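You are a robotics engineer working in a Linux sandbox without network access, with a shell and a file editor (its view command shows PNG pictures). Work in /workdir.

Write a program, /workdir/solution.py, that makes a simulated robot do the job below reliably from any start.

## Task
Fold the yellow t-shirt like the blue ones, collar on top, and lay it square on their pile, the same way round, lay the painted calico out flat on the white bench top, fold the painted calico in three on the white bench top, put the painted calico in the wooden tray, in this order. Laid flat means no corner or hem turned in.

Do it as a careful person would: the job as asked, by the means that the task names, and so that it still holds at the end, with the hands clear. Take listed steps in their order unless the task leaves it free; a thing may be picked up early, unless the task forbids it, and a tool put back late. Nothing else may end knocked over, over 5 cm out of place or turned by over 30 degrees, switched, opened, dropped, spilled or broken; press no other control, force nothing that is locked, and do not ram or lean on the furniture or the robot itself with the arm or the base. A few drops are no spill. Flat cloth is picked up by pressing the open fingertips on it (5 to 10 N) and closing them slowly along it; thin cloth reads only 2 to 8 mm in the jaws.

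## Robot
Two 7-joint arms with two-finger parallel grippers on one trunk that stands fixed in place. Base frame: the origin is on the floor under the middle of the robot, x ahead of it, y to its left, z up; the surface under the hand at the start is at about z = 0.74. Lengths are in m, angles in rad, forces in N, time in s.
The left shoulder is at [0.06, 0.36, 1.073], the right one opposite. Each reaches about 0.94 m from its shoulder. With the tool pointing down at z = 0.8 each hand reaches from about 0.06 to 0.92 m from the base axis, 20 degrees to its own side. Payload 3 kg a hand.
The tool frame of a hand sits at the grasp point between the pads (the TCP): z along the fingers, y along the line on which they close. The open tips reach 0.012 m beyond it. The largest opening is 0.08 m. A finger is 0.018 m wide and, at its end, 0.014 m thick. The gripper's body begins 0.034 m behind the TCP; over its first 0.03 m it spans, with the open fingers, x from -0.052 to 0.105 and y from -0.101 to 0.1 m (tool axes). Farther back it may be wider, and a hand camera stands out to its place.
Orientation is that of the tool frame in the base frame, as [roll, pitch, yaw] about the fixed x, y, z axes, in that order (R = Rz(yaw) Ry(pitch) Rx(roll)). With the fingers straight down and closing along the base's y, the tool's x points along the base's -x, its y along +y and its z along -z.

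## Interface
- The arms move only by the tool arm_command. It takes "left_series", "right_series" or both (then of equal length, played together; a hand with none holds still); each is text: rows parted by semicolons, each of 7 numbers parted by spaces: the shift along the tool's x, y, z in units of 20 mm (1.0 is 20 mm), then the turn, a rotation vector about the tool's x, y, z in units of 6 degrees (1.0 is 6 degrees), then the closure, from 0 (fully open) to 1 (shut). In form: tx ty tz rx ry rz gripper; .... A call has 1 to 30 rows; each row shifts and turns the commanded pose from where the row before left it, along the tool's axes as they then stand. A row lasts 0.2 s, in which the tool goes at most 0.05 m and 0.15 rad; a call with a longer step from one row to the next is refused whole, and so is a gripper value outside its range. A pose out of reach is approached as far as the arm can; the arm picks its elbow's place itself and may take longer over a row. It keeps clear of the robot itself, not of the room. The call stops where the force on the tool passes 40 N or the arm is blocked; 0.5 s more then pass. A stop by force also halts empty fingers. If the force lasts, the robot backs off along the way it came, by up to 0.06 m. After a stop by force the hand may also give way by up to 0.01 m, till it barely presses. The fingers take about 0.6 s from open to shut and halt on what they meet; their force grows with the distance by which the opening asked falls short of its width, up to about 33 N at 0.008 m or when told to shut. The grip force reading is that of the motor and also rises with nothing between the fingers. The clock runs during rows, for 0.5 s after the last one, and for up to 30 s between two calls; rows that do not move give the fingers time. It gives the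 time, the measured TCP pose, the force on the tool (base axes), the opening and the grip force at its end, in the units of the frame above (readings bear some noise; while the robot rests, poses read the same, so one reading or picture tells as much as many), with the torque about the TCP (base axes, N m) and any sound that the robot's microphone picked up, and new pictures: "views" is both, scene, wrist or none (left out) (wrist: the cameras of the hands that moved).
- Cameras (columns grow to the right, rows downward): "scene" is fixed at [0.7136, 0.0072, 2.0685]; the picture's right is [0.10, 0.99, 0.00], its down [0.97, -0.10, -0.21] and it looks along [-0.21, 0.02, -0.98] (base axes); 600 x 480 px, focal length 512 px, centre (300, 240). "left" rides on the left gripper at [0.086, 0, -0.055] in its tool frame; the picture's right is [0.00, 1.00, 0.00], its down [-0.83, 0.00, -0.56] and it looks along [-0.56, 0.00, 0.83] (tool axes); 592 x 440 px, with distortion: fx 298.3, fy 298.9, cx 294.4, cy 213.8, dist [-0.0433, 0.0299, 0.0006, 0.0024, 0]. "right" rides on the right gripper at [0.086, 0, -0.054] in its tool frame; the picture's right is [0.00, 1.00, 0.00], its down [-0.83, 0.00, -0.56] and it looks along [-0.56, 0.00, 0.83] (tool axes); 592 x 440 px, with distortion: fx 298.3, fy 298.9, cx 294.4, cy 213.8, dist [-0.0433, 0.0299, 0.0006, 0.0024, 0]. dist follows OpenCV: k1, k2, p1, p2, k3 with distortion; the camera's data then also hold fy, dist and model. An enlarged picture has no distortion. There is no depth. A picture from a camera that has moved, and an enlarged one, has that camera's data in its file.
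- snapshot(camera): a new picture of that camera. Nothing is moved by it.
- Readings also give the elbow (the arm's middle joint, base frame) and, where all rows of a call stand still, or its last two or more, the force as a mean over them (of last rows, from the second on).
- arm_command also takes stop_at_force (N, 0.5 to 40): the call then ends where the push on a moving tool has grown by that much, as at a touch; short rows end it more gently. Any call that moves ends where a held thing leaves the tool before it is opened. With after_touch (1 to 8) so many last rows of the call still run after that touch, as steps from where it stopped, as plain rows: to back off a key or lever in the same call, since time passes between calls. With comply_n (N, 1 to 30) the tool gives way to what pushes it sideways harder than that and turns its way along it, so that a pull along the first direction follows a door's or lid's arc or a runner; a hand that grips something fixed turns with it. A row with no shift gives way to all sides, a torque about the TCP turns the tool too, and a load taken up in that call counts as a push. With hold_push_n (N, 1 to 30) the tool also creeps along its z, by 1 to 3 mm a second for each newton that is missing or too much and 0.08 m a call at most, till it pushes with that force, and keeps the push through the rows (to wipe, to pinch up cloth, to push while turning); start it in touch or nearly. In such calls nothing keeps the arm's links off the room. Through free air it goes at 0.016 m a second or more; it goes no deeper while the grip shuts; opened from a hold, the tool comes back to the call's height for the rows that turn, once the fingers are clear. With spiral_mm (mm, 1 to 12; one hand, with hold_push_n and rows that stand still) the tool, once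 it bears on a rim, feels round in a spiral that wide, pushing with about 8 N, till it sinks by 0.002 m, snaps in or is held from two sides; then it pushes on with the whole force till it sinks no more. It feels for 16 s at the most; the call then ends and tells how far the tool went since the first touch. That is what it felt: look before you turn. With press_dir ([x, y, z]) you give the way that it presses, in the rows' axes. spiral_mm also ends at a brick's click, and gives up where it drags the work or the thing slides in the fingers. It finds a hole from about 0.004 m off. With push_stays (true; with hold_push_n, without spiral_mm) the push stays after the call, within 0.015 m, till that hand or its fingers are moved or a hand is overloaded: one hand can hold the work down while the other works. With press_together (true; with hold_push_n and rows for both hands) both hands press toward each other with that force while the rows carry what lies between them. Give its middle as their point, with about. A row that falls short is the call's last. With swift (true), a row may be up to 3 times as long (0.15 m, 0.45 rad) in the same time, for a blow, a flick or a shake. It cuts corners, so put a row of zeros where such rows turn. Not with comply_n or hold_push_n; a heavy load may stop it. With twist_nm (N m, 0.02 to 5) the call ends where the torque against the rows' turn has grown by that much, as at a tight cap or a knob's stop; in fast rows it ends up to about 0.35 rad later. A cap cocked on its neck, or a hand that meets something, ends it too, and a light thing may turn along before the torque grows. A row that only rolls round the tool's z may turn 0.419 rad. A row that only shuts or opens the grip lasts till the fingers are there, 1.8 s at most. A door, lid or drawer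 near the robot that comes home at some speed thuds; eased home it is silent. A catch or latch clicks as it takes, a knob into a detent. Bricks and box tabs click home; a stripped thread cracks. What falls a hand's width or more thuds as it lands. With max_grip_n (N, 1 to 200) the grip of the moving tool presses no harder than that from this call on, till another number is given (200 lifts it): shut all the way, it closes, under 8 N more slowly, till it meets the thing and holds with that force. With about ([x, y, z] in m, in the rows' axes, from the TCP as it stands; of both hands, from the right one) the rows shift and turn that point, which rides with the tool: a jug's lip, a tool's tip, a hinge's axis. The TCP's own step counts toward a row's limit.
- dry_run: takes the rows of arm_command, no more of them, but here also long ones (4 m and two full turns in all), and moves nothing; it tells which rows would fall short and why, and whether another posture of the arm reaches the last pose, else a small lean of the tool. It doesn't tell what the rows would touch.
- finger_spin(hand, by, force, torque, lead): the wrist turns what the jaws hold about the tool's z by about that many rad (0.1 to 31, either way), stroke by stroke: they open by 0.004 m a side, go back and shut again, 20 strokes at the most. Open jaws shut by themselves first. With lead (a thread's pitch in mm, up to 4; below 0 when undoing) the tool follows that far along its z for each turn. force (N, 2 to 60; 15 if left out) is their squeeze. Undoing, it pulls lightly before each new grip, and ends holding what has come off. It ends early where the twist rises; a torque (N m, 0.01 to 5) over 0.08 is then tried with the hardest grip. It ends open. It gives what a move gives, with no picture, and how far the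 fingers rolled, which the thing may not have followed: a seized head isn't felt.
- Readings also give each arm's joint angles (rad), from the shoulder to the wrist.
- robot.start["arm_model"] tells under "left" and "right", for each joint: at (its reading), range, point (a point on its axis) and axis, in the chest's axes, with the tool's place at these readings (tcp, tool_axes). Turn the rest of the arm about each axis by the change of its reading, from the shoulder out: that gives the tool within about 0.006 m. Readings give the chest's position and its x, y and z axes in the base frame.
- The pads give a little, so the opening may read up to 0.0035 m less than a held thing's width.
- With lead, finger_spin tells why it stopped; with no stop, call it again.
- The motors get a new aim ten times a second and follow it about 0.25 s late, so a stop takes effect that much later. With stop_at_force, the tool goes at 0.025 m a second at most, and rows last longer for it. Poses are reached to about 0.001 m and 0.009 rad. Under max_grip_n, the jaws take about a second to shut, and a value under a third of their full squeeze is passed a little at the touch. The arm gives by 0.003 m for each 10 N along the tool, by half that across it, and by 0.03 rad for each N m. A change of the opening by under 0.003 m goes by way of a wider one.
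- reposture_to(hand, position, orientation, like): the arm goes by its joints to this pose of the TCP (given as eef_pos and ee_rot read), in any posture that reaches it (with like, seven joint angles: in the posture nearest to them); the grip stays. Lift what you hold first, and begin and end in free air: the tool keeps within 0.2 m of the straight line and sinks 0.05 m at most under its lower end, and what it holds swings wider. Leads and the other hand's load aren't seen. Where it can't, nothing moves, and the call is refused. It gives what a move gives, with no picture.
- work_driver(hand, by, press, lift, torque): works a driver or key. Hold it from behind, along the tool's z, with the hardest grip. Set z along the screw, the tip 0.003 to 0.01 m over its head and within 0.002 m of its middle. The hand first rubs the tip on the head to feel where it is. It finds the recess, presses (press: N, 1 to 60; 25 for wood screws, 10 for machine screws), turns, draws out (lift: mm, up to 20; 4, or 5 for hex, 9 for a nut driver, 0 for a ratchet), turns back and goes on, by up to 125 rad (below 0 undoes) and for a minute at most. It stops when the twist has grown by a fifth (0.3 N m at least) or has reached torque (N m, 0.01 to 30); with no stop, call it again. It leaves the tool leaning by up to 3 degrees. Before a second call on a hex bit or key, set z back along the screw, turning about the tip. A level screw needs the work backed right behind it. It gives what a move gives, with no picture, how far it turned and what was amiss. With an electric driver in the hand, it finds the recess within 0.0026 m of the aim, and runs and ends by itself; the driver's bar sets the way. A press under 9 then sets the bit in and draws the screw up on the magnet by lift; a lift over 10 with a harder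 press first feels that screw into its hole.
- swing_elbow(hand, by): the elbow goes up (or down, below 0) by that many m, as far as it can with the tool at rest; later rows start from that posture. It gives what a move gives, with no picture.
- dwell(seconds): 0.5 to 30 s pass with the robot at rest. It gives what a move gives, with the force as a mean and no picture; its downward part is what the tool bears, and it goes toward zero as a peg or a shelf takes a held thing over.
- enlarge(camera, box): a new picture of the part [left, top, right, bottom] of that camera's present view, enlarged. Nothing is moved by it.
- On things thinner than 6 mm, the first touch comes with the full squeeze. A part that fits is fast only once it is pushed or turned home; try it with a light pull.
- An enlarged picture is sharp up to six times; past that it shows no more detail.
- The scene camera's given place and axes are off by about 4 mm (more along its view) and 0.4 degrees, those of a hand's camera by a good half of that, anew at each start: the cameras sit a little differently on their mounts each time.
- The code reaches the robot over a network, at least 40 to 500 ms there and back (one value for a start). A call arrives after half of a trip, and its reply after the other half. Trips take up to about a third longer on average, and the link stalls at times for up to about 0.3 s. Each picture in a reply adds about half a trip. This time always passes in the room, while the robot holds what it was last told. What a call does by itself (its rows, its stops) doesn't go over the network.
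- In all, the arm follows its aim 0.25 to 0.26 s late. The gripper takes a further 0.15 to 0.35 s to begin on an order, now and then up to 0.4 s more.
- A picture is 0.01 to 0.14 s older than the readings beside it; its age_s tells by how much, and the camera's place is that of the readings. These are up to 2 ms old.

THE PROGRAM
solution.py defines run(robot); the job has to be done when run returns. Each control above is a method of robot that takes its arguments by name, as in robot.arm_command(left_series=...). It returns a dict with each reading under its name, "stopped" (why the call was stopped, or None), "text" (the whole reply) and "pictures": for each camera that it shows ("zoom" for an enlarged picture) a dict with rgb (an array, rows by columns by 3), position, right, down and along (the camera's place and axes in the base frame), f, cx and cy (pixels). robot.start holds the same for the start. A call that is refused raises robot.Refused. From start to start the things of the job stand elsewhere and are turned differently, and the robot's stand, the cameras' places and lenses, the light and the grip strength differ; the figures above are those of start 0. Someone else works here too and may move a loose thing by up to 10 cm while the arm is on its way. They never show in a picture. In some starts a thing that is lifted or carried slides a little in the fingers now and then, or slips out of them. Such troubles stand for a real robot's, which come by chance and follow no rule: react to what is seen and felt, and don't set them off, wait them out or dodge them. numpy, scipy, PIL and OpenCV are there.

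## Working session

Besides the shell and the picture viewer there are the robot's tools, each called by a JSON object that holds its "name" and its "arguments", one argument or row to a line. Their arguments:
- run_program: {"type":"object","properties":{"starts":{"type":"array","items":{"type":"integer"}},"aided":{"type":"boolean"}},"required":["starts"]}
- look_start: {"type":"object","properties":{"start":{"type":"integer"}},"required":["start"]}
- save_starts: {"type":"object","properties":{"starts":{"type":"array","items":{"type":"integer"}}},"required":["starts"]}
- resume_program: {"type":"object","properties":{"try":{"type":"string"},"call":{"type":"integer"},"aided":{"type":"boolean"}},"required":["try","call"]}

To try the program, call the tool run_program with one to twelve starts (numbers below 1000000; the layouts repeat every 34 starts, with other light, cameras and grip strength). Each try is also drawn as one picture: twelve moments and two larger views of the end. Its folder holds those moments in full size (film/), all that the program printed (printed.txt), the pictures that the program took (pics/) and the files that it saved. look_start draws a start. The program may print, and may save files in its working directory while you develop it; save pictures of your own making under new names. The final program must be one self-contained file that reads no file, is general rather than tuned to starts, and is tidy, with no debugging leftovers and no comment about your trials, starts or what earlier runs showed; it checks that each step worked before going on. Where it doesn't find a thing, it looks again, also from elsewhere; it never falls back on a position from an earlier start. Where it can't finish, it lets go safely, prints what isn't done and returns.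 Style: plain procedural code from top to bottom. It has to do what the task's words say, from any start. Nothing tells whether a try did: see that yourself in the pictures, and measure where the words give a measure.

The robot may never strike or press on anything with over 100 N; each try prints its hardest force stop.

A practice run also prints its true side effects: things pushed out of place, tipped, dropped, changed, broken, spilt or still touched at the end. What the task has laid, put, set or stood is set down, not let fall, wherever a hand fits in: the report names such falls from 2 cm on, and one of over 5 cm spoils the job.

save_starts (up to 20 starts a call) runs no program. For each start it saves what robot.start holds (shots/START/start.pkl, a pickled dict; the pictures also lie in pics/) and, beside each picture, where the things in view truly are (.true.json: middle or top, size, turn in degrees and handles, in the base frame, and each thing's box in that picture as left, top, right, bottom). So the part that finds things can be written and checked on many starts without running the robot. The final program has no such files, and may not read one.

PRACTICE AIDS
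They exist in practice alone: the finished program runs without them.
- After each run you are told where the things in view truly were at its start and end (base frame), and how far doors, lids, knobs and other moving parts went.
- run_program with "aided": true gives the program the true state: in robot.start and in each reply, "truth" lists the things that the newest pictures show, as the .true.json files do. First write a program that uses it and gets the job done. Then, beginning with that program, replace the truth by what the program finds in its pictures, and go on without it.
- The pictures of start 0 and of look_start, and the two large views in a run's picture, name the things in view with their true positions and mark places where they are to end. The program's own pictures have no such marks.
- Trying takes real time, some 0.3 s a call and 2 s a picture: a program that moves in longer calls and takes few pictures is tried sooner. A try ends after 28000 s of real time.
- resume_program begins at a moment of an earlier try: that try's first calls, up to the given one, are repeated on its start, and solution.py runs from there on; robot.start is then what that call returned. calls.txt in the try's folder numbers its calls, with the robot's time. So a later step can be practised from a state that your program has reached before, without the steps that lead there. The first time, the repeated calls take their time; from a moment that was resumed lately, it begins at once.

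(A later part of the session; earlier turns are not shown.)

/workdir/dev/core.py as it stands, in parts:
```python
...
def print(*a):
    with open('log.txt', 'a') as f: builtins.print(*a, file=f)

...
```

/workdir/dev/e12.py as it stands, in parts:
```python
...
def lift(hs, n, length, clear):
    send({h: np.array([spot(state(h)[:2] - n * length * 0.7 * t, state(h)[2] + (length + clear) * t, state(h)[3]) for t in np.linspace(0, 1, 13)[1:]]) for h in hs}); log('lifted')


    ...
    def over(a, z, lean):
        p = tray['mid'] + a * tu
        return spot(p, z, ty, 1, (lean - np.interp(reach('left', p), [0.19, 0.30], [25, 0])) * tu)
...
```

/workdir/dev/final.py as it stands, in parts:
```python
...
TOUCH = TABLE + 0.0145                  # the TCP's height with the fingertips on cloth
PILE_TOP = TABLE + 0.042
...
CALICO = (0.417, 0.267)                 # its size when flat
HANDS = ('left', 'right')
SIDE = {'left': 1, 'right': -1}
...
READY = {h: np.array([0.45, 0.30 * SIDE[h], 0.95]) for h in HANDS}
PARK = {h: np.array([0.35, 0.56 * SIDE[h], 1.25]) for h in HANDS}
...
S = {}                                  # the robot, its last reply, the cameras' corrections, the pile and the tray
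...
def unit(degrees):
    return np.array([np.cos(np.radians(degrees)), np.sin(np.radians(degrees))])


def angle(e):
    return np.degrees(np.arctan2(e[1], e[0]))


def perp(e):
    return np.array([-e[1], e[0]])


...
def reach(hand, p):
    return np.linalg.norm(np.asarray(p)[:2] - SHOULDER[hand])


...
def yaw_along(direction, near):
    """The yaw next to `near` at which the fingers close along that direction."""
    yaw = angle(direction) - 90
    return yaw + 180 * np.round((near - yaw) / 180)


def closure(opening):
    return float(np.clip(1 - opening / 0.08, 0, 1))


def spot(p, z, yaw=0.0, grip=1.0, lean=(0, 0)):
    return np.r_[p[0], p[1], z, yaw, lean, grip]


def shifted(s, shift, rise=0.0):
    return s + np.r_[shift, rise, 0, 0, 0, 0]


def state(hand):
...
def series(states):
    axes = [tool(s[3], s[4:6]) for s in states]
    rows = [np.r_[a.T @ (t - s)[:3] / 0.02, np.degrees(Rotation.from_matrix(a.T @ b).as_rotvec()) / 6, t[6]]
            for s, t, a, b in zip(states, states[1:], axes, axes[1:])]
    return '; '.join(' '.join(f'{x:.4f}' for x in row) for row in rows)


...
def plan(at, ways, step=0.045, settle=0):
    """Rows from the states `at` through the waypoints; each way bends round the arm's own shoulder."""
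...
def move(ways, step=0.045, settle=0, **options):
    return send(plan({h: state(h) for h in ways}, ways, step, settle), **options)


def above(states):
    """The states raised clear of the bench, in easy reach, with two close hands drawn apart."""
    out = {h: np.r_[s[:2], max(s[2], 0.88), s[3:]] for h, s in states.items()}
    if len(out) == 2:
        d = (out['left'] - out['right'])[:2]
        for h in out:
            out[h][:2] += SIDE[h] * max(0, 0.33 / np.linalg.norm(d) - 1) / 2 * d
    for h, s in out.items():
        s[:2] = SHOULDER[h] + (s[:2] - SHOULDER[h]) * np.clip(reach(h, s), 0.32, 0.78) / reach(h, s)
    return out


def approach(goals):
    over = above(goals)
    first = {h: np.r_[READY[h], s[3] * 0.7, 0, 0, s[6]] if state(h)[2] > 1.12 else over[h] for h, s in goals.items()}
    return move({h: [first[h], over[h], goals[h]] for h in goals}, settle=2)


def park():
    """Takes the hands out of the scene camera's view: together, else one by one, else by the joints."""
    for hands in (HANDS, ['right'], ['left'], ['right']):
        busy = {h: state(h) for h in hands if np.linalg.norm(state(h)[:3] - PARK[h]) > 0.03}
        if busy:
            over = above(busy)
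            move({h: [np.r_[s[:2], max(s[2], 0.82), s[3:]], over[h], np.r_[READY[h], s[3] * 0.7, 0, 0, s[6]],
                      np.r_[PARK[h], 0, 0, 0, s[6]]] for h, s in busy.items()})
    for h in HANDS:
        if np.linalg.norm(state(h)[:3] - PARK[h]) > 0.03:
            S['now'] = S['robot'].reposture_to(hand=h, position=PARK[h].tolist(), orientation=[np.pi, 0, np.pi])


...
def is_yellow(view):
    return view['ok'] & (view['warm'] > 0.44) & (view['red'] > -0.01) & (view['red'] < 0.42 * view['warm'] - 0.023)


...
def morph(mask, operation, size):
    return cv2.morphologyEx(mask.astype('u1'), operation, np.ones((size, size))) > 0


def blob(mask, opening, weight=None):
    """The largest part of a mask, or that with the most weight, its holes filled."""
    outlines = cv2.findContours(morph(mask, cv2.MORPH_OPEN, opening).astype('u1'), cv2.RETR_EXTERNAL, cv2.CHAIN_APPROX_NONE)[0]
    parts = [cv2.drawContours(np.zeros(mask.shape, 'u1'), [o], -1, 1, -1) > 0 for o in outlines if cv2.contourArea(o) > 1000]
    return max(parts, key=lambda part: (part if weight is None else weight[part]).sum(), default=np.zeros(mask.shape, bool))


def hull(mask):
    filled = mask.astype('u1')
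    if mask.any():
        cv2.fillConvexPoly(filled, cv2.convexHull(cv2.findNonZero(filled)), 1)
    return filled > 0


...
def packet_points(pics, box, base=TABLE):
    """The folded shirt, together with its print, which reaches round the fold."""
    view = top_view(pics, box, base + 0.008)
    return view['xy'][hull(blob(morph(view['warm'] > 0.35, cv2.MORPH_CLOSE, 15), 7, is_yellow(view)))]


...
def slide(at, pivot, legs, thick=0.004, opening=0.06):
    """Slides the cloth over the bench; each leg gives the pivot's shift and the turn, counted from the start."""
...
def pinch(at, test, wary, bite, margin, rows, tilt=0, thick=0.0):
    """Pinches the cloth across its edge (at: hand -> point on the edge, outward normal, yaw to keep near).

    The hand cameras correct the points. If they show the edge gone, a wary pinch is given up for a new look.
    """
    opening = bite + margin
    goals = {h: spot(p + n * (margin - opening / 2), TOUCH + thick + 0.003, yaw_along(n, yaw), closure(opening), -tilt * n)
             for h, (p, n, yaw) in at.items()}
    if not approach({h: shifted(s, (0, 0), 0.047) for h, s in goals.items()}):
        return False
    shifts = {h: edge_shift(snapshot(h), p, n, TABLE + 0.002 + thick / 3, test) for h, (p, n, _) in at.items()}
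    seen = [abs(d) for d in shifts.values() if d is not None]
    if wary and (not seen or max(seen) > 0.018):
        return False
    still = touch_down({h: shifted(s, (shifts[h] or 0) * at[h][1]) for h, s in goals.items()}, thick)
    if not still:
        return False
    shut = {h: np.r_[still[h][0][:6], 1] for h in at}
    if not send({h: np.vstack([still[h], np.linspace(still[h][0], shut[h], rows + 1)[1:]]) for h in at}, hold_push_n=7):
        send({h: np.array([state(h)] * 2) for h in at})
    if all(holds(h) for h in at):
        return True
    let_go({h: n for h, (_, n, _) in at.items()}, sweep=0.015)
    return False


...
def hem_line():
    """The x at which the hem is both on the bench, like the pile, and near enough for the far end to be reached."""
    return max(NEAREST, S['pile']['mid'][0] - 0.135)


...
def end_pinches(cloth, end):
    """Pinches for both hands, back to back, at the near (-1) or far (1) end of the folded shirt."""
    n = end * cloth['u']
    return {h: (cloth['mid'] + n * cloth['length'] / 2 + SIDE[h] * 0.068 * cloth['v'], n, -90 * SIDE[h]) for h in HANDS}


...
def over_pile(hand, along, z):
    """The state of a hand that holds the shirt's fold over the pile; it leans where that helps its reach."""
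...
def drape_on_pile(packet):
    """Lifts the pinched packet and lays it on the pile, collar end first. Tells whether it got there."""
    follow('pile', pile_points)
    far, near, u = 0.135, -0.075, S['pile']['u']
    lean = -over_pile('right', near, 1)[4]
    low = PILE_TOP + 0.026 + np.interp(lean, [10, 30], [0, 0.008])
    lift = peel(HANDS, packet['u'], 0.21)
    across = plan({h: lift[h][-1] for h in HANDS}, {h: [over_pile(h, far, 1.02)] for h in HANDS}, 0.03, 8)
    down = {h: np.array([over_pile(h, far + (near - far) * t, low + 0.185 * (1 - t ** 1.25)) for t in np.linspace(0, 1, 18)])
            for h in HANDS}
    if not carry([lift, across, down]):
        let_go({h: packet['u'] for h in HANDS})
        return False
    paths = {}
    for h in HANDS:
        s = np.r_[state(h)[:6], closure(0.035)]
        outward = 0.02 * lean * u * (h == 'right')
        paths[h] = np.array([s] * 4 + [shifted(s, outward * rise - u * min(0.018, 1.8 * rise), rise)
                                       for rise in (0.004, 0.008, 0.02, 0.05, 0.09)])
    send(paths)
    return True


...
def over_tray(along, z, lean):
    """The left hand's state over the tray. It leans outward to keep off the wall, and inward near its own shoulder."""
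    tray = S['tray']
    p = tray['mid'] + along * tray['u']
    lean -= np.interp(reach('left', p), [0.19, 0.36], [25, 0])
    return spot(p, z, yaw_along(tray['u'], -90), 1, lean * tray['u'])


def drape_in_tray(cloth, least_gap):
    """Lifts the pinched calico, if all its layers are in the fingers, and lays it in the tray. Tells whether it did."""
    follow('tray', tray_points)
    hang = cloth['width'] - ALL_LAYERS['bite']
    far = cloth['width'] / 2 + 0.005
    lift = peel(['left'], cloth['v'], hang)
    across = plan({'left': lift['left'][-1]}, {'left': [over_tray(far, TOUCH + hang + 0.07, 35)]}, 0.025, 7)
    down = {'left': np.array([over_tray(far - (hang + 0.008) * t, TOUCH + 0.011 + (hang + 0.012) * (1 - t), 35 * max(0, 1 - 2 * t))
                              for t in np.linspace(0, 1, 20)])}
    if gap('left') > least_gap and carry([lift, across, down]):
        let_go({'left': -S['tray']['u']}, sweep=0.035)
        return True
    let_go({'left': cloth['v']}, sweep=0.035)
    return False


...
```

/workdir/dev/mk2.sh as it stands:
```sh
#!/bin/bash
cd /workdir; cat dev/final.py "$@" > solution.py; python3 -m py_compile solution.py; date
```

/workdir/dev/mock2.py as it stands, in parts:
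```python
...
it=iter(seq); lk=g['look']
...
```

```bash
cd /workdir && python3 - <<'E'
s=open('dev/final.py').read()
a="    return view['xy'][hull(blob(morph(view['warm'] > 0.35, cv2.MORPH_CLOSE, 15), 7, is_yellow(view)))]"
assert a in s
s=s.replace(a,"    warm = morph(view['ok'] & (view['warm'] > 0.35), cv2.MORPH_CLOSE, 15)\n    return view['xy'][hull(blob(warm, 7, is_yellow(view)))]")
open('dev/final.py','w').write(s)
E
cat > dev/t_dry.py <<'E'

def _dry(paths):
    st={h:np.vstack([state(h),paths[h]]) for h in paths}
    r=S['robot'].dry_run(**{h+'_series':series(a) for h,a in st.items()})
    return r['text']
def run(robot):
    S.update(robot=robot, now=robot.start, warp=np.eye(2, 3), grip={h: closure(robot.start[h + '_finger_gap']) for h in HANDS})
    park()
    pk={'mid':np.array([0.48,0.05]),'u':X,'v':Y,'length':0.22}
    goals={h:spot(p,0.83,yaw_along(n,yaw),1) for h,(p,n,yaw) in end_pinches(pk,1).items()}
    approach(goals)
    f=open('dry.txt','w')
    for px in (0.35,0.40,0.45):
      for py in (-0.38,-0.27,-0.17):
        S['pile']={'mid':np.array([px,py]),'u':X,'v':Y}
        far,near,u=0.135,-0.075,X
        lean = -over_pile('right', near, 1)[4]
        low = PILE_TOP + 0.026 + np.interp(lean, [10, 30], [0, 0.008])
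        P={}
        for h in HANDS:
            s0=state(h); s=over_pile(h,near,low); outward = 0.02 * lean * u * (h == 'right')
            P[h]=[shifted(s0,-0.147*X,0.2),over_pile(h,far,1.02)]+[over_pile(h, far + (near - far) * t, low + 0.185 * (1 - t ** 1.25)) for t in np.linspace(0, 1, 6)]+[shifted(s, outward * rise - u * min(0.018, 1.8 * rise), rise) for rise in (0.01, 0.05, 0.09)]
        ov=above({h:P[h][-1] for h in HANDS})
        for h in HANDS: P[h]+=[ov[h],np.r_[READY[h],ov[h][3]*.7,0,0,1]]
        print('PILE',px,py,_dry(P),file=f)
    park()
    approach({'left':spot((0.37,0.15),0.83,-90,1)})
    for tx,ty,ta in [(.384,.477,-3),(.417,.525,0),(.425,.549,15),(.467,.425,0),(.467,.475,0),(.467,.525,0),(.474,.455,3),(.517,.425,0),(.485,.492,18),(.511,.655,-8),(.35,.42,0),(.732,.457,2),(.691,.604,-1)]:
        S['tray']={'mid':np.array([tx,ty]),'u':unit(ta),'v':perp(unit(ta))}
        hang=.207; far=.139; s0=state('left')
        P=[shifted(s0,0.145*X,0.2),over_tray(far, TOUCH + hang + 0.07, 35)]+[over_tray(far - (hang + 0.008) * t, TOUCH + 0.011 + (hang + 0.012) * (1 - t), 35 * max(0, 1 - 2 * t)) for t in np.linspace(0, 1, 6)]
        s=P[-1]; P+=[shifted(s,-unit(ta)*0.035*a,b) for a,b in ((1,.008),(1.2,.025),(1.2,.06))]
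        ov=above({'left':P[-1]})['left']; P+=[ov,np.r_[READY['left'],ov[3]*.7,0,0,1]]
        print('TRAY',tx,ty,np.round(s,3),_dry({'left':P}),file=f)
    park()
E
bash dev/mk2.sh dev/t_dry.py
```

```text
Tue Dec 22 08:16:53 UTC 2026
```

{"name": "run_program", "arguments": {
  "starts": [0]
}}

```text
start 0: the program ran to its end; ended at 27 s after 27 calls; force stops 0; side effects: none; picture: runs/018_start0/film.png
truly, at the start (base frame, m): yellow t-shirt middle [0.478, 0.02, 0.742]; painted calico middle [0.676, -0.444, 0.741]; white bench top top [0.547, 0.0, 0.74], turned -90.0 degrees; calico tray top [0.384, 0.477, 0.745], turned -3.0 degrees; folded blue t-shirt middle [0.354, -0.372, 0.771], turned -93.0 degrees; folded blue t-shirt middle [0.353, -0.371, 0.75], turned -95.0 degrees
truly, at the end (base frame, m): yellow t-shirt middle [0.478, 0.02, 0.742]; painted calico middle [0.676, -0.444, 0.741]; white bench top top [0.547, 0.0, 0.74], turned -90.0 degrees; calico tray top [0.384, 0.477, 0.745], turned -3.0 degrees
```

```bash
cd /workdir && cut -c1-420 runs/018_start0/dry.txt
```

```text
PILE 0.35 -0.38 every row is in reach
PILE 0.35 -0.27 every row is in reach
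PILE 0.35 -0.17 every row is in reach
PILE 0.4 -0.38 every row is in reach
PILE 0.4 -0.27 every row is in reach
PILE 0.4 -0.17 every row is in reach
PILE 0.45 -0.38 every row is in reach
PILE 0.45 -0.27 every row is in reach
PILE 0.45 -0.17 every row is in reach
TRAY 0.384 0.477 [  0.308   0.481   0.766 -93.    -12.332   0.646   1.   ] every row is in reach
TRAY 0.417 0.525 [  0.341   0.525   0.766 -90.     -5.02   -0.      1.   ] every row is in reach
TRAY 0.425 0.549 [  0.352   0.529   0.766 -75.     -3.24   -0.868   1.   ] every row is in reach
TRAY 0.467 0.425 [  0.391   0.425   0.766 -90.     -3.335  -0.      1.   ] every row is in reach
TRAY 0.467 0.475 [  0.391   0.475   0.766 -90.     -1.411  -0.      1.   ] every row is in reach
TRAY 0.467 0.525 [  0.391   0.525   0.766 -90.      0.      0.      1.   ] every row is in reach
TRAY 0.474 0.455 [ 3.980e-01  4.510e-01  7.660e-01 -8.700e+01 -1.448e+00 -7.600e-02
  1.000e+00] every row is in reach
TRAY 0.517 0.425 [  0.441   0.425   0.766 -90.      0.      0.      1.   ] every row is in reach
TRAY 0.485 0.492 [  0.413   0.469   0.766 -72.      0.      0.      1.   ] every row is in reach
TRAY 0.511 0.655 [  0.436   0.666   0.766 -98.      0.     -0.      1.   ] every row is in reach
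TRAY 0.35 0.42 [  0.274   0.42    0.766 -90.    -20.257  -0.      1.   ] every row is in reach
TRAY 0.732 0.457 [  0.656   0.454   0.766 -88.      0.      0.      1.   ] every row is in reach
TRAY 0.691 0.604 [  0.615   0.605   0.766 -91.      0.     -0.      1.   ] every row is in reach
```

```bash
cd /workdir && python3 - <<'E'
s=open('dev/final.py').read()
def rep(a,b,n=1):
    global s
    assert s.count(a)==n,(a,s.count(a))
    s=s.replace(a,b)
rep("np.clip(reach(h, s), 0.32, 0.78)","np.clip(reach(h, s), 0.36, 0.78)")
rep("""            over = above(busy)
            move({h: [np.r_[s[:2], max(s[2], 0.82), s[3:]], over[h], np.r_[READY[h], s[3] * 0.7, 0, 0, s[6]],
                      np.r_[PARK[h], 0, 0, 0, s[6]]] for h, s in busy.items()})
""","""            over = above(busy)
            risen = {h: np.r_[s[:2], max(s[2], 0.82), s[3:]] for h, s in busy.items()} if hands == HANDS else over
            move({h: [risen[h], over[h], np.r_[READY[h], s[3] * 0.7, 0, 0, s[6]], np.r_[PARK[h], 0, 0, 0, s[6]]]
                  for h, s in busy.items()})
""")
rep("far = cloth['width'] / 2 + 0.005","far = cloth['width'] / 2 - 0.002")
rep("far, near, u = 0.135, -0.075,","far, near, u = 0.138, -0.072,")
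open('dev/final.py','w').write(s)
E
awk 'length>120{print FILENAME":"FNR": "length}' dev/final.py | wc -l; awk 'length>120{print FNR": "$0}' dev/final.py
```

```text
16
95:     return (np.abs(d @ thing['u']) < thing['length'] / 2 + margin) & (np.abs(d @ thing['v']) < thing['width'] / 2 + margin)
310:     return view['ok'] & (view['warm'] > 0.22) & (view['red'] > np.maximum(0.13, 0.42 * view['warm'])) & (view['light'] > -1.6)
327:     outlines = cv2.findContours(morph(mask, cv2.MORPH_OPEN, opening).astype('u1'), cv2.RETR_EXTERNAL, cv2.CHAIN_APPROX_NONE)[0]
328:     parts = [cv2.drawContours(np.zeros(mask.shape, 'u1'), [o], -1, 1, -1) > 0 for o in outlines if cv2.contourArea(o) > 1000]
329:     return max(parts, key=lambda part: (part if weight is None else weight[part]).sum(), default=np.zeros(mask.shape, bool))
499:         steps += list(np.linspace(a, b, 1 + int(np.ceil(max((way + radius * np.radians(turn)) / 0.018, turn / 7.5, 2))))[1:])
518:     goals = {h: spot(p + n * (margin - opening / 2), TOUCH + thick + 0.003, yaw_along(n, yaw), closure(opening), -tilt * n)
641:             slide({'right': (hem + 0.09 * u - 0.02 * v, 0), 'left': (hem + 0.37 * u - 0.06 * v, 0)}, hem, [(shift, -angle(u))])
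711:     down = {h: np.array([over_pile(h, far + (near - far) * t, low + 0.185 * (1 - t ** 1.25)) for t in np.linspace(0, 1, 18)])
765:     return np.array([hem_line() + 0.045 + CALICO[1] / 2, min(max(0.05, right + 0.105 + CALICO[0] / 2), left - 0.02 - CALICO[0] / 2)])
776:     """Slides the calico to the goal, round the pile. While the left hand can't reach it, the right one pulls it over."""
806:         down = {h: np.array([spot(goal + (0.15 - 0.245 * t) * X + SIDE[h] * half * Y, TOUCH + 0.004 + 0.23 * (1 - t ** 1.2),
808:         across = plan({h: lift[h][-1] for h in HANDS}, {h: [shifted(down[h][0], (0, 0), 0.03)] for h in HANDS}, 0.025, 4)
844:         slide({h: (mid + SIDE[h] * 0.09 * u, -90 * SIDE[h]) for h in HANDS}, mid, [((shift - 0.01 * end) * Y, 0)], 0.002)
882:     down = {'left': np.array([over_tray(far - (hang + 0.008) * t, TOUCH + 0.011 + (hang + 0.012) * (1 - t), 35 * max(0, 1 - 2 * t))
931:     S.update(robot=robot, now=robot.start, warp=np.eye(2, 3), grip={h: closure(robot.start[h + '_finger_gap']) for h in HANDS},
```

```bash
cd /workdir && python3 - <<'E'
s=open('dev/final.py').read()
def rep(a,b,n=1):
    global s
    assert s.count(a)==n,(a,s.count(a))
    s=s.replace(a,b)
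rep("""    return (np.abs(d @ thing['u']) < thing['length'] / 2 + margin) & (np.abs(d @ thing['v']) < thing['width'] / 2 + margin)
""","""    return np.maximum(np.abs(d @ thing['u']) - thing['length'] / 2, np.abs(d @ thing['v']) - thing['width'] / 2) < margin
""".replace("np.maximum(np.abs(d @ thing['u']) - thing['length'] / 2, np.abs(d @ thing['v']) - thing['width'] / 2) < margin","np.maximum(abs(d @ thing['u']) - thing['length'] / 2, abs(d @ thing['v']) - thing['width'] / 2) < margin"))
rep("""    return view['ok'] & (view['warm'] > 0.22) & (view['red'] > np.maximum(0.13, 0.42 * view['warm'])) & (view['light'] > -1.6)
""","""    brown = (view['warm'] > 0.22) & (view['red'] > np.maximum(0.13, 0.42 * view['warm']))
    return view['ok'] & brown & (view['light'] > -1.6)
""")
rep("""    outlines = cv2.findContours(morph(mask, cv2.MORPH_OPEN, opening).astype('u1'), cv2.RETR_EXTERNAL, cv2.CHAIN_APPROX_NONE)[0]
    parts = [cv2.drawContours(np.zeros(mask.shape, 'u1'), [o], -1, 1, -1) > 0 for o in outlines if cv2.contourArea(o) > 1000]
    return max(parts, key=lambda part: (part if weight is None else weight[part]).sum(), default=np.zeros(mask.shape, bool))
""","""    opened, empty = morph(mask, cv2.MORPH_OPEN, opening).astype('u1'), np.zeros(mask.shape, 'u1')
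    outlines = cv2.findContours(opened, cv2.RETR_EXTERNAL, cv2.CHAIN_APPROX_NONE)[0]
    parts = [cv2.drawContours(empty.copy(), [o], -1, 1, -1) > 0 for o in outlines if cv2.contourArea(o) > 1000]
    return max(parts, key=lambda part: (part if weight is None else weight[part]).sum(), default=empty > 0)
""")
rep("""        steps += list(np.linspace(a, b, 1 + int(np.ceil(max((way + radius * np.radians(turn)) / 0.018, turn / 7.5, 2))))[1:])
""","""        rows = int(np.ceil(max((way + radius * np.radians(turn)) / 0.018, turn / 7.5, 2)))
        steps += list(np.linspace(a, b, rows + 1)[1:])
""")
rep("""    opening = bite + margin
    goals = {h: spot(p + n * (margin - opening / 2), TOUCH + thick + 0.003, yaw_along(n, yaw), closure(opening), -tilt * n)
""","""    grip = closure(bite + margin)
    goals = {h: spot(p + n * (margin - bite) / 2, TOUCH + thick + 0.003, yaw_along(n, yaw), grip, -tilt * n)
""")
rep("""            slide({'right': (hem + 0.09 * u - 0.02 * v, 0), 'left': (hem + 0.37 * u - 0.06 * v, 0)}, hem, [(shift, -angle(u))])
""","""            on_body = {'right': (hem + 0.09 * u - 0.02 * v, 0), 'left': (hem + 0.37 * u - 0.06 * v, 0)}
            slide(on_body, hem, [(shift, -angle(u))])
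""")
rep("""    down = {h: np.array([over_pile(h, far + (near - far) * t, low + 0.185 * (1 - t ** 1.25)) for t in np.linspace(0, 1, 18)])
            for h in HANDS}
""","""    down = {h: np.array([over_pile(h, far + (near - far) * t, low + 0.185 * (1 - t ** 1.25))
                         for t in np.linspace(0, 1, 18)]) for h in HANDS}
""")
rep("""    return np.array([hem_line() + 0.045 + CALICO[1] / 2, min(max(0.05, right + 0.105 + CALICO[0] / 2), left - 0.02 - CALICO[0] / 2)])
""","""    y = min(max(0.05, right + 0.105 + CALICO[0] / 2), left - 0.02 - CALICO[0] / 2)
    return np.array([hem_line() + 0.045 + CALICO[1] / 2, y])
""")
rep('''"""Slides the calico to the goal, round the pile. While the left hand can't reach it, the right one pulls it over."""''',
    '''"""Slides the calico round the pile to the goal. While the left hand can't reach it, the right one pulls it."""''')
rep("""        down = {h: np.array([spot(goal + (0.15 - 0.245 * t) * X + SIDE[h] * half * Y, TOUCH + 0.004 + 0.23 * (1 - t ** 1.2),
                                  -90 * SIDE[h]) for t in np.linspace(0, 1, 18)]) for h in HANDS}
        across = plan({h: lift[h][-1] for h in HANDS}, {h: [shifted(down[h][0], (0, 0), 0.03)] for h in HANDS}, 0.025, 4)
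""","""        way = [(goal + (0.15 - 0.245 * t) * X, TOUCH + 0.004 + 0.23 * (1 - t ** 1.2)) for t in np.linspace(0, 1, 18)]
        down = {h: np.array([spot(p + SIDE[h] * half * Y, z, -90 * SIDE[h]) for p, z in way]) for h in HANDS}
        top = {h: [shifted(down[h][0], (0, 0), 0.03)] for h in HANDS}
        across = plan({h: lift[h][-1] for h in HANDS}, top, 0.025, 4)
""")
rep("""        slide({h: (mid + SIDE[h] * 0.09 * u, -90 * SIDE[h]) for h in HANDS}, mid, [((shift - 0.01 * end) * Y, 0)], 0.002)
""","""        on_cloth = {h: (mid + SIDE[h] * 0.09 * u, -90 * SIDE[h]) for h in HANDS}
        slide(on_cloth, mid, [((shift - 0.01 * end) * Y, 0)], 0.002)
""")
rep("""    down = {'left': np.array([over_tray(far - (hang + 0.008) * t, TOUCH + 0.011 + (hang + 0.012) * (1 - t), 35 * max(0, 1 - 2 * t))
                              for t in np.linspace(0, 1, 20)])}
""","""    down = {'left': np.array([over_tray(far - (hang + 0.008) * t, TOUCH + 0.011 + (hang + 0.012) * (1 - t),
                                        35 * max(0, 1 - 2 * t)) for t in np.linspace(0, 1, 20)])}
""")
rep("""    S.update(robot=robot, now=robot.start, warp=np.eye(2, 3), grip={h: closure(robot.start[h + '_finger_gap']) for h in HANDS},
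             white=""","""    S.update(robot=robot, now=robot.start, grip={h: closure(robot.start[h + '_finger_gap']) for h in HANDS},
             warp=np.eye(2, 3), white=""")
open('dev/final.py','w').write(s)
E
awk 'length>120{print FNR": "$0}' dev/final.py; bash dev/mk2.sh dev/hook.py; python3 dev/mock2.py | tail -20
```

```text
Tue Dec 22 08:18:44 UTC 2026
carry t168 l(0.285,-0.295,0.8135 g4.5/0) r(0.278,-0.430,0.8135 g4.5/0)
look laid_packet (0.356,-0.382) a-1.0 L0.243/0.245 W0.190/0.196 A0.0448
look calico (0.677,-0.441) a88.4 L0.427/0.505 W0.268/0.332 A0.1227
press t190 r(0.641,0.175,0.7565 g60.0/0)
look calico (0.679,0.014) a89.3 L0.419/0.434 W0.268/0.282 A0.1137
press t207 l(0.453,0.160,0.7565 g60.0/0) r(0.453,-0.060,0.7565 g60.0/0)
look calico (0.494,0.049) a89.7 L0.418/0.433 W0.267/0.281 A0.1136
pinch t222 l(0.608,-0.149,0.7575 g4.5/0) r(0.374,-0.154,0.7575 g4.5/0)
carry t225 l(0.609,0.035,0.7605 g4.5/0) r(0.375,0.043,0.7605 g4.5/0)
look calico (0.493,0.008) a89.8 L0.282/0.296 W0.270/0.278 A0.0774
pinch t244 l(0.610,0.136,0.7575 g4.5/0) r(0.377,0.133,0.7575 g4.5/0)
carry t247 l(0.609,-0.081,0.7625 g4.5/0) r(0.376,-0.076,0.7625 g4.5/0)
look calico (0.492,0.055) a88.6 L0.136/0.145 W0.274/0.276 A0.0373
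pinch t265 l(0.377,0.058,0.7605 g4.5/0)
follow [0.384 0.479]
carry t279 l(0.297,0.484,0.7655 g4.5/0)
look tray (0.383,0.479) a-2.9 L0.348/0.349 W0.208/0.209 A0.0728
look stowed_calico (0.362,0.475) a-6.9 L0.253/0.267 W0.135/0.149 A0.0349
end t286  7
```

{"name": "run_program", "arguments": {
  "starts": [1,28,20,7,16,4,8,11,14,19,22,23]
}}

```text
start 1: the program ran to its end; ended at 435 s after 159 calls; force stops 0; side effects: none; picture: runs/019_start1/film.png
truly, at the start (base frame, m): yellow t-shirt middle [0.587, 0.088, 0.742]; painted calico middle [0.722, -0.366, 0.751]; white bench top top [0.647, 0.05, 0.74], turned -90.0 degrees; calico tray top [0.517, 0.475, 0.745], turned 0.0 degrees; folded blue t-shirt middle [0.453, -0.261, 0.771], turned -87.0 degrees; wooden tray middle [0.517, 0.475, 0.752], turned 0.0 degrees
truly, at the end (base frame, m): yellow t-shirt middle [0.444, -0.263, 0.796]; painted calico middle [0.514, 0.467, 0.749]; white bench top top [0.647, 0.05, 0.74], turned -90.0 degrees; calico tray top [0.517, 0.475, 0.745], turned 0.0 degrees
Done.

start 28: the program ran to its end; ended at 335 s after 127 calls; force stops 0; side effects: none; picture: runs/019_start28/film.png
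truly, at the start (base frame, m): yellow t-shirt middle [0.586, 0.185, 0.742]; painted calico middle [0.738, -0.236, 0.741]; white bench top top [0.647, 0.15, 0.74], turned -90.0 degrees; calico tray top [0.517, 0.575, 0.745], turned 0.0 degrees; folded blue t-shirt middle [0.452, -0.241, 0.771], turned -91.0 degrees; folded blue t-shirt middle [0.45, -0.24, 0.75], turned -94.0 degrees; wooden tray middle [0.517, 0.575, 0.752], turned 0.0 degrees
truly, at the end (base frame, m): yellow t-shirt middle [0.448, -0.238, 0.794]; painted calico middle [0.52, 0.571, 0.75]; white bench top top [0.647, 0.15, 0.74], turned -90.0 degrees; calico tray top [0.517, 0.575, 0.745], turned 0.0 degrees
Done.

start 20: the program ran to its end; ended at 365 s after 132 calls; force stops 0; side effects: none; picture: runs/019_start20/film.png
truly, at the start (base frame, m): yellow t-shirt middle [0.443, 0.133, 0.742]; painted calico middle [0.65, -0.325, 0.741]; white bench top top [0.547, 0.1, 0.74], turned -90.0 degrees; calico tray top [0.417, 0.525, 0.745], turned 0.0 degrees; folded blue t-shirt middle [0.353, -0.249, 0.771], turned -85.0 degrees; folded blue t-shirt middle [0.354, -0.243, 0.75], turned -88.0 degrees; wooden tray middle [0.417, 0.525, 0.752], turned 0.0 degrees
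truly, at the end (base frame, m): yellow t-shirt middle [0.343, -0.249, 0.794]; painted calico middle [0.413, 0.518, 0.75]; white bench top top [0.547, 0.1, 0.74], turned -90.0 degrees; calico tray top [0.417, 0.525, 0.745], turned 0.0 degrees
Done.

start 7: the program ran to its end; ended at 358 s after 139 calls; force stops 0; side effects: none; picture: runs/019_start7/film.png
truly, at the start (base frame, m): yellow t-shirt middle [0.578, 0.24, 0.742]; painted calico middle [0.752, -0.198, 0.741]; white bench top top [0.647, 0.2, 0.74], turned -90.0 degrees; calico tray top [0.517, 0.625, 0.745], turned 0.0 degrees; folded blue t-shirt middle [0.451, -0.167, 0.771], turned -91.0 degrees; wooden tray middle [0.517, 0.625, 0.752], turned 0.0 degrees
truly, at the end (base frame, m): yellow t-shirt middle [0.444, -0.167, 0.793]; painted calico middle [0.518, 0.618, 0.751]; white bench top top [0.647, 0.2, 0.74], turned -90.0 degrees; calico tray top [0.517, 0.625, 0.745], turned 0.0 degrees
Done.

start 16: the program ran to its end; ended at 368 s after 135 calls; force stops 0; side effects: none; picture: runs/019_start16/film.png
truly, at the start (base frame, m): yellow t-shirt middle [0.578, 0.22, 0.742]; painted calico middle [0.744, -0.213, 0.741]; white bench top top [0.647, 0.2, 0.74], turned -90.0 degrees; calico tray top [0.511, 0.655, 0.745], turned 172.0 degrees; folded blue t-shirt middle [0.451, -0.187, 0.771], turned -88.0 degrees; folded blue t-shirt middle [0.45, -0.183, 0.75], turned -90.0 degrees; wooden tray middle [0.511, 0.655, 0.752], turned 172.0 degrees
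truly, at the end (base frame, m): yellow t-shirt middle [0.448, -0.181, 0.794]; painted calico middle [0.506, 0.635, 0.752]; white bench top top [0.647, 0.2, 0.74], turned -90.0 degrees; calico tray top [0.511, 0.655, 0.745], turned 172.0 degrees
Done.

start 4: the program ran to its end; ended at 340 s after 132 calls; force stops 0; side effects: none; picture: runs/019_start4/film.png
truly, at the start (base frame, m): yellow t-shirt middle [0.512, 0.134, 0.742]; painted calico middle [0.712, -0.326, 0.741]; white bench top top [0.597, 0.1, 0.74], turned -90.0 degrees; calico tray top [0.467, 0.525, 0.745], turned 0.0 degrees; folded blue t-shirt middle [0.404, -0.272, 0.771], turned -86.0 degrees; folded blue t-shirt middle [0.404, -0.267, 0.75], turned -89.0 degrees; wooden tray middle [0.467, 0.525, 0.752], turned 0.0 degrees
truly, at the end (base frame, m): yellow t-shirt middle [0.391, -0.271, 0.795]; painted calico middle [0.48, 0.52, 0.75]; white bench top top [0.597, 0.1, 0.74], turned -90.0 degrees; calico tray top [0.467, 0.525, 0.745], turned 0.0 degrees
Done.

start 8: the program ran to its end; ended at 367 s after 127 calls; force stops 0; side effects: none; picture: runs/019_start8/film.png
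truly, at the start (base frame, m): yellow t-shirt middle [0.588, 0.147, 0.742]; painted calico middle [0.767, -0.295, 0.741]; white bench top top [0.647, 0.1, 0.74], turned -90.0 degrees; calico tray top [0.517, 0.525, 0.745], turned 0.0 degrees; folded blue t-shirt middle [0.46, -0.263, 0.771], turned -86.0 degrees; folded blue t-shirt middle [0.461, -0.258, 0.75], turned -89.0 degrees
truly, at the end (base frame, m): yellow t-shirt middle [0.448, -0.261, 0.795]; painted calico middle [0.511, 0.52, 0.75]; white bench top top [0.647, 0.1, 0.74], turned -90.0 degrees; calico tray top [0.517, 0.525, 0.745], turned 0.0 degrees
Done.

start 11: the program ran to its end; ended at 350 s after 126 calls; force stops 0; side effects: none; picture: runs/019_start11/film.png
truly, at the start (base frame, m): yellow t-shirt middle [0.566, 0.044, 0.742]; painted calico middle [0.754, -0.382, 0.741]; white bench top top [0.647, 0.0, 0.74], turned -90.0 degrees; calico tray top [0.517, 0.425, 0.745], turned 0.0 degrees; folded blue t-shirt middle [0.449, -0.383, 0.771], turned -90.0 degrees; folded blue t-shirt middle [0.448, -0.381, 0.75], turned -93.0 degrees
truly, at the end (base frame, m): yellow t-shirt middle [0.441, -0.383, 0.796]; painted calico middle [0.522, 0.419, 0.75]; white bench top top [0.647, 0.0, 0.74], turned -90.0 degrees; calico tray top [0.517, 0.425, 0.745], turned 0.0 degrees
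Done.

start 14: the program ran to its end; ended at 323 s after 127 calls; force stops 1, the hardest at 40 N; side effects: none; picture: runs/019_start14/film.png
truly, at the start (base frame, m): yellow t-shirt middle [0.528, 0.07, 0.742]; painted calico middle [0.689, -0.356, 0.741]; white bench top top [0.597, 0.05, 0.74], turned -90.0 degrees; calico tray top [0.602, 0.513, 0.745], turned -180.0 degrees; folded blue t-shirt middle [0.402, -0.289, 0.771], turned -93.0 degrees; folded blue t-shirt middle [0.401, -0.288, 0.75], turned -95.0 degrees; wooden tray middle [0.602, 0.513, 0.752], turned -180.0 degrees
truly, at the end (base frame, m): yellow t-shirt middle [0.393, -0.282, 0.795]; painted calico middle [0.598, 0.502, 0.752]; white bench top top [0.597, 0.05, 0.74], turned -90.0 degrees; calico tray top [0.602, 0.513, 0.745], turned -180.0 degrees
Done.

start 19: the program ran to its end; ended at 354 s after 132 calls; force stops 0; side effects: none; picture: runs/019_start19/film.png
truly, at the start (base frame, m): yellow t-shirt middle [0.528, 0.07, 0.742]; painted calico middle [0.724, -0.364, 0.741]; white bench top top [0.597, 0.05, 0.74], turned -90.0 degrees; calico tray top [0.494, 0.529, 0.745], turned 2.0 degrees; folded blue t-shirt middle [0.402, -0.321, 0.771], turned -89.0 degrees; folded blue t-shirt middle [0.4, -0.317, 0.75], turned -91.0 degrees; wooden tray middle [0.494, 0.529, 0.752], turned 2.0 degrees
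truly, at the end (base frame, m): yellow t-shirt middle [0.385, -0.32, 0.795]; painted calico middle [0.486, 0.522, 0.75]; white bench top top [0.597, 0.05, 0.74], turned -90.0 degrees; calico tray top [0.494, 0.529, 0.745], turned 2.0 degrees
Done.

start 22: the program ran to its end; ended at 336 s after 127 calls; force stops 0; side effects: none; picture: runs/019_start22/film.png
truly, at the start (base frame, m): yellow t-shirt middle [0.581, 0.032, 0.742]; painted calico middle [0.702, -0.435, 0.741]; white bench top top [0.597, 0.0, 0.74], turned -90.0 degrees; calico tray top [0.467, 0.425, 0.745], turned 0.0 degrees; folded blue t-shirt middle [0.401, -0.366, 0.771], turned -92.0 degrees; folded blue t-shirt middle [0.4, -0.365, 0.75], turned -95.0 degrees; wooden tray middle [0.467, 0.425, 0.752], turned 0.0 degrees
truly, at the end (base frame, m): yellow t-shirt middle [0.391, -0.364, 0.797]; painted calico middle [0.462, 0.41, 0.75]; white bench top top [0.597, 0.0, 0.74], turned -90.0 degrees; calico tray top [0.467, 0.425, 0.745], turned 0.0 degrees
Done.

start 23: the program ran to its end; ended at 362 s after 134 calls; force stops 0; side effects: none; picture: runs/019_start23/film.png
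truly, at the start (base frame, m): yellow t-shirt middle [0.478, 0.07, 0.742]; painted calico middle [0.657, -0.379, 0.741]; white bench top top [0.547, 0.05, 0.74], turned -90.0 degrees; calico tray top [0.474, 0.455, 0.745], turned -177.0 degrees; folded blue t-shirt middle [0.355, -0.3, 0.771], turned -85.0 degrees; folded blue t-shirt middle [0.356, -0.294, 0.75], turned -87.0 degrees; wooden tray middle [0.474, 0.455, 0.752], turned -177.0 degrees
truly, at the end (base frame, m): yellow t-shirt middle [0.34, -0.302, 0.794]; painted calico middle [0.471, 0.448, 0.749]; white bench top top [0.547, 0.05, 0.74], turned -90.0 degrees; calico tray top [0.474, 0.455, 0.745], turned -177.0 degrees
Done.
```

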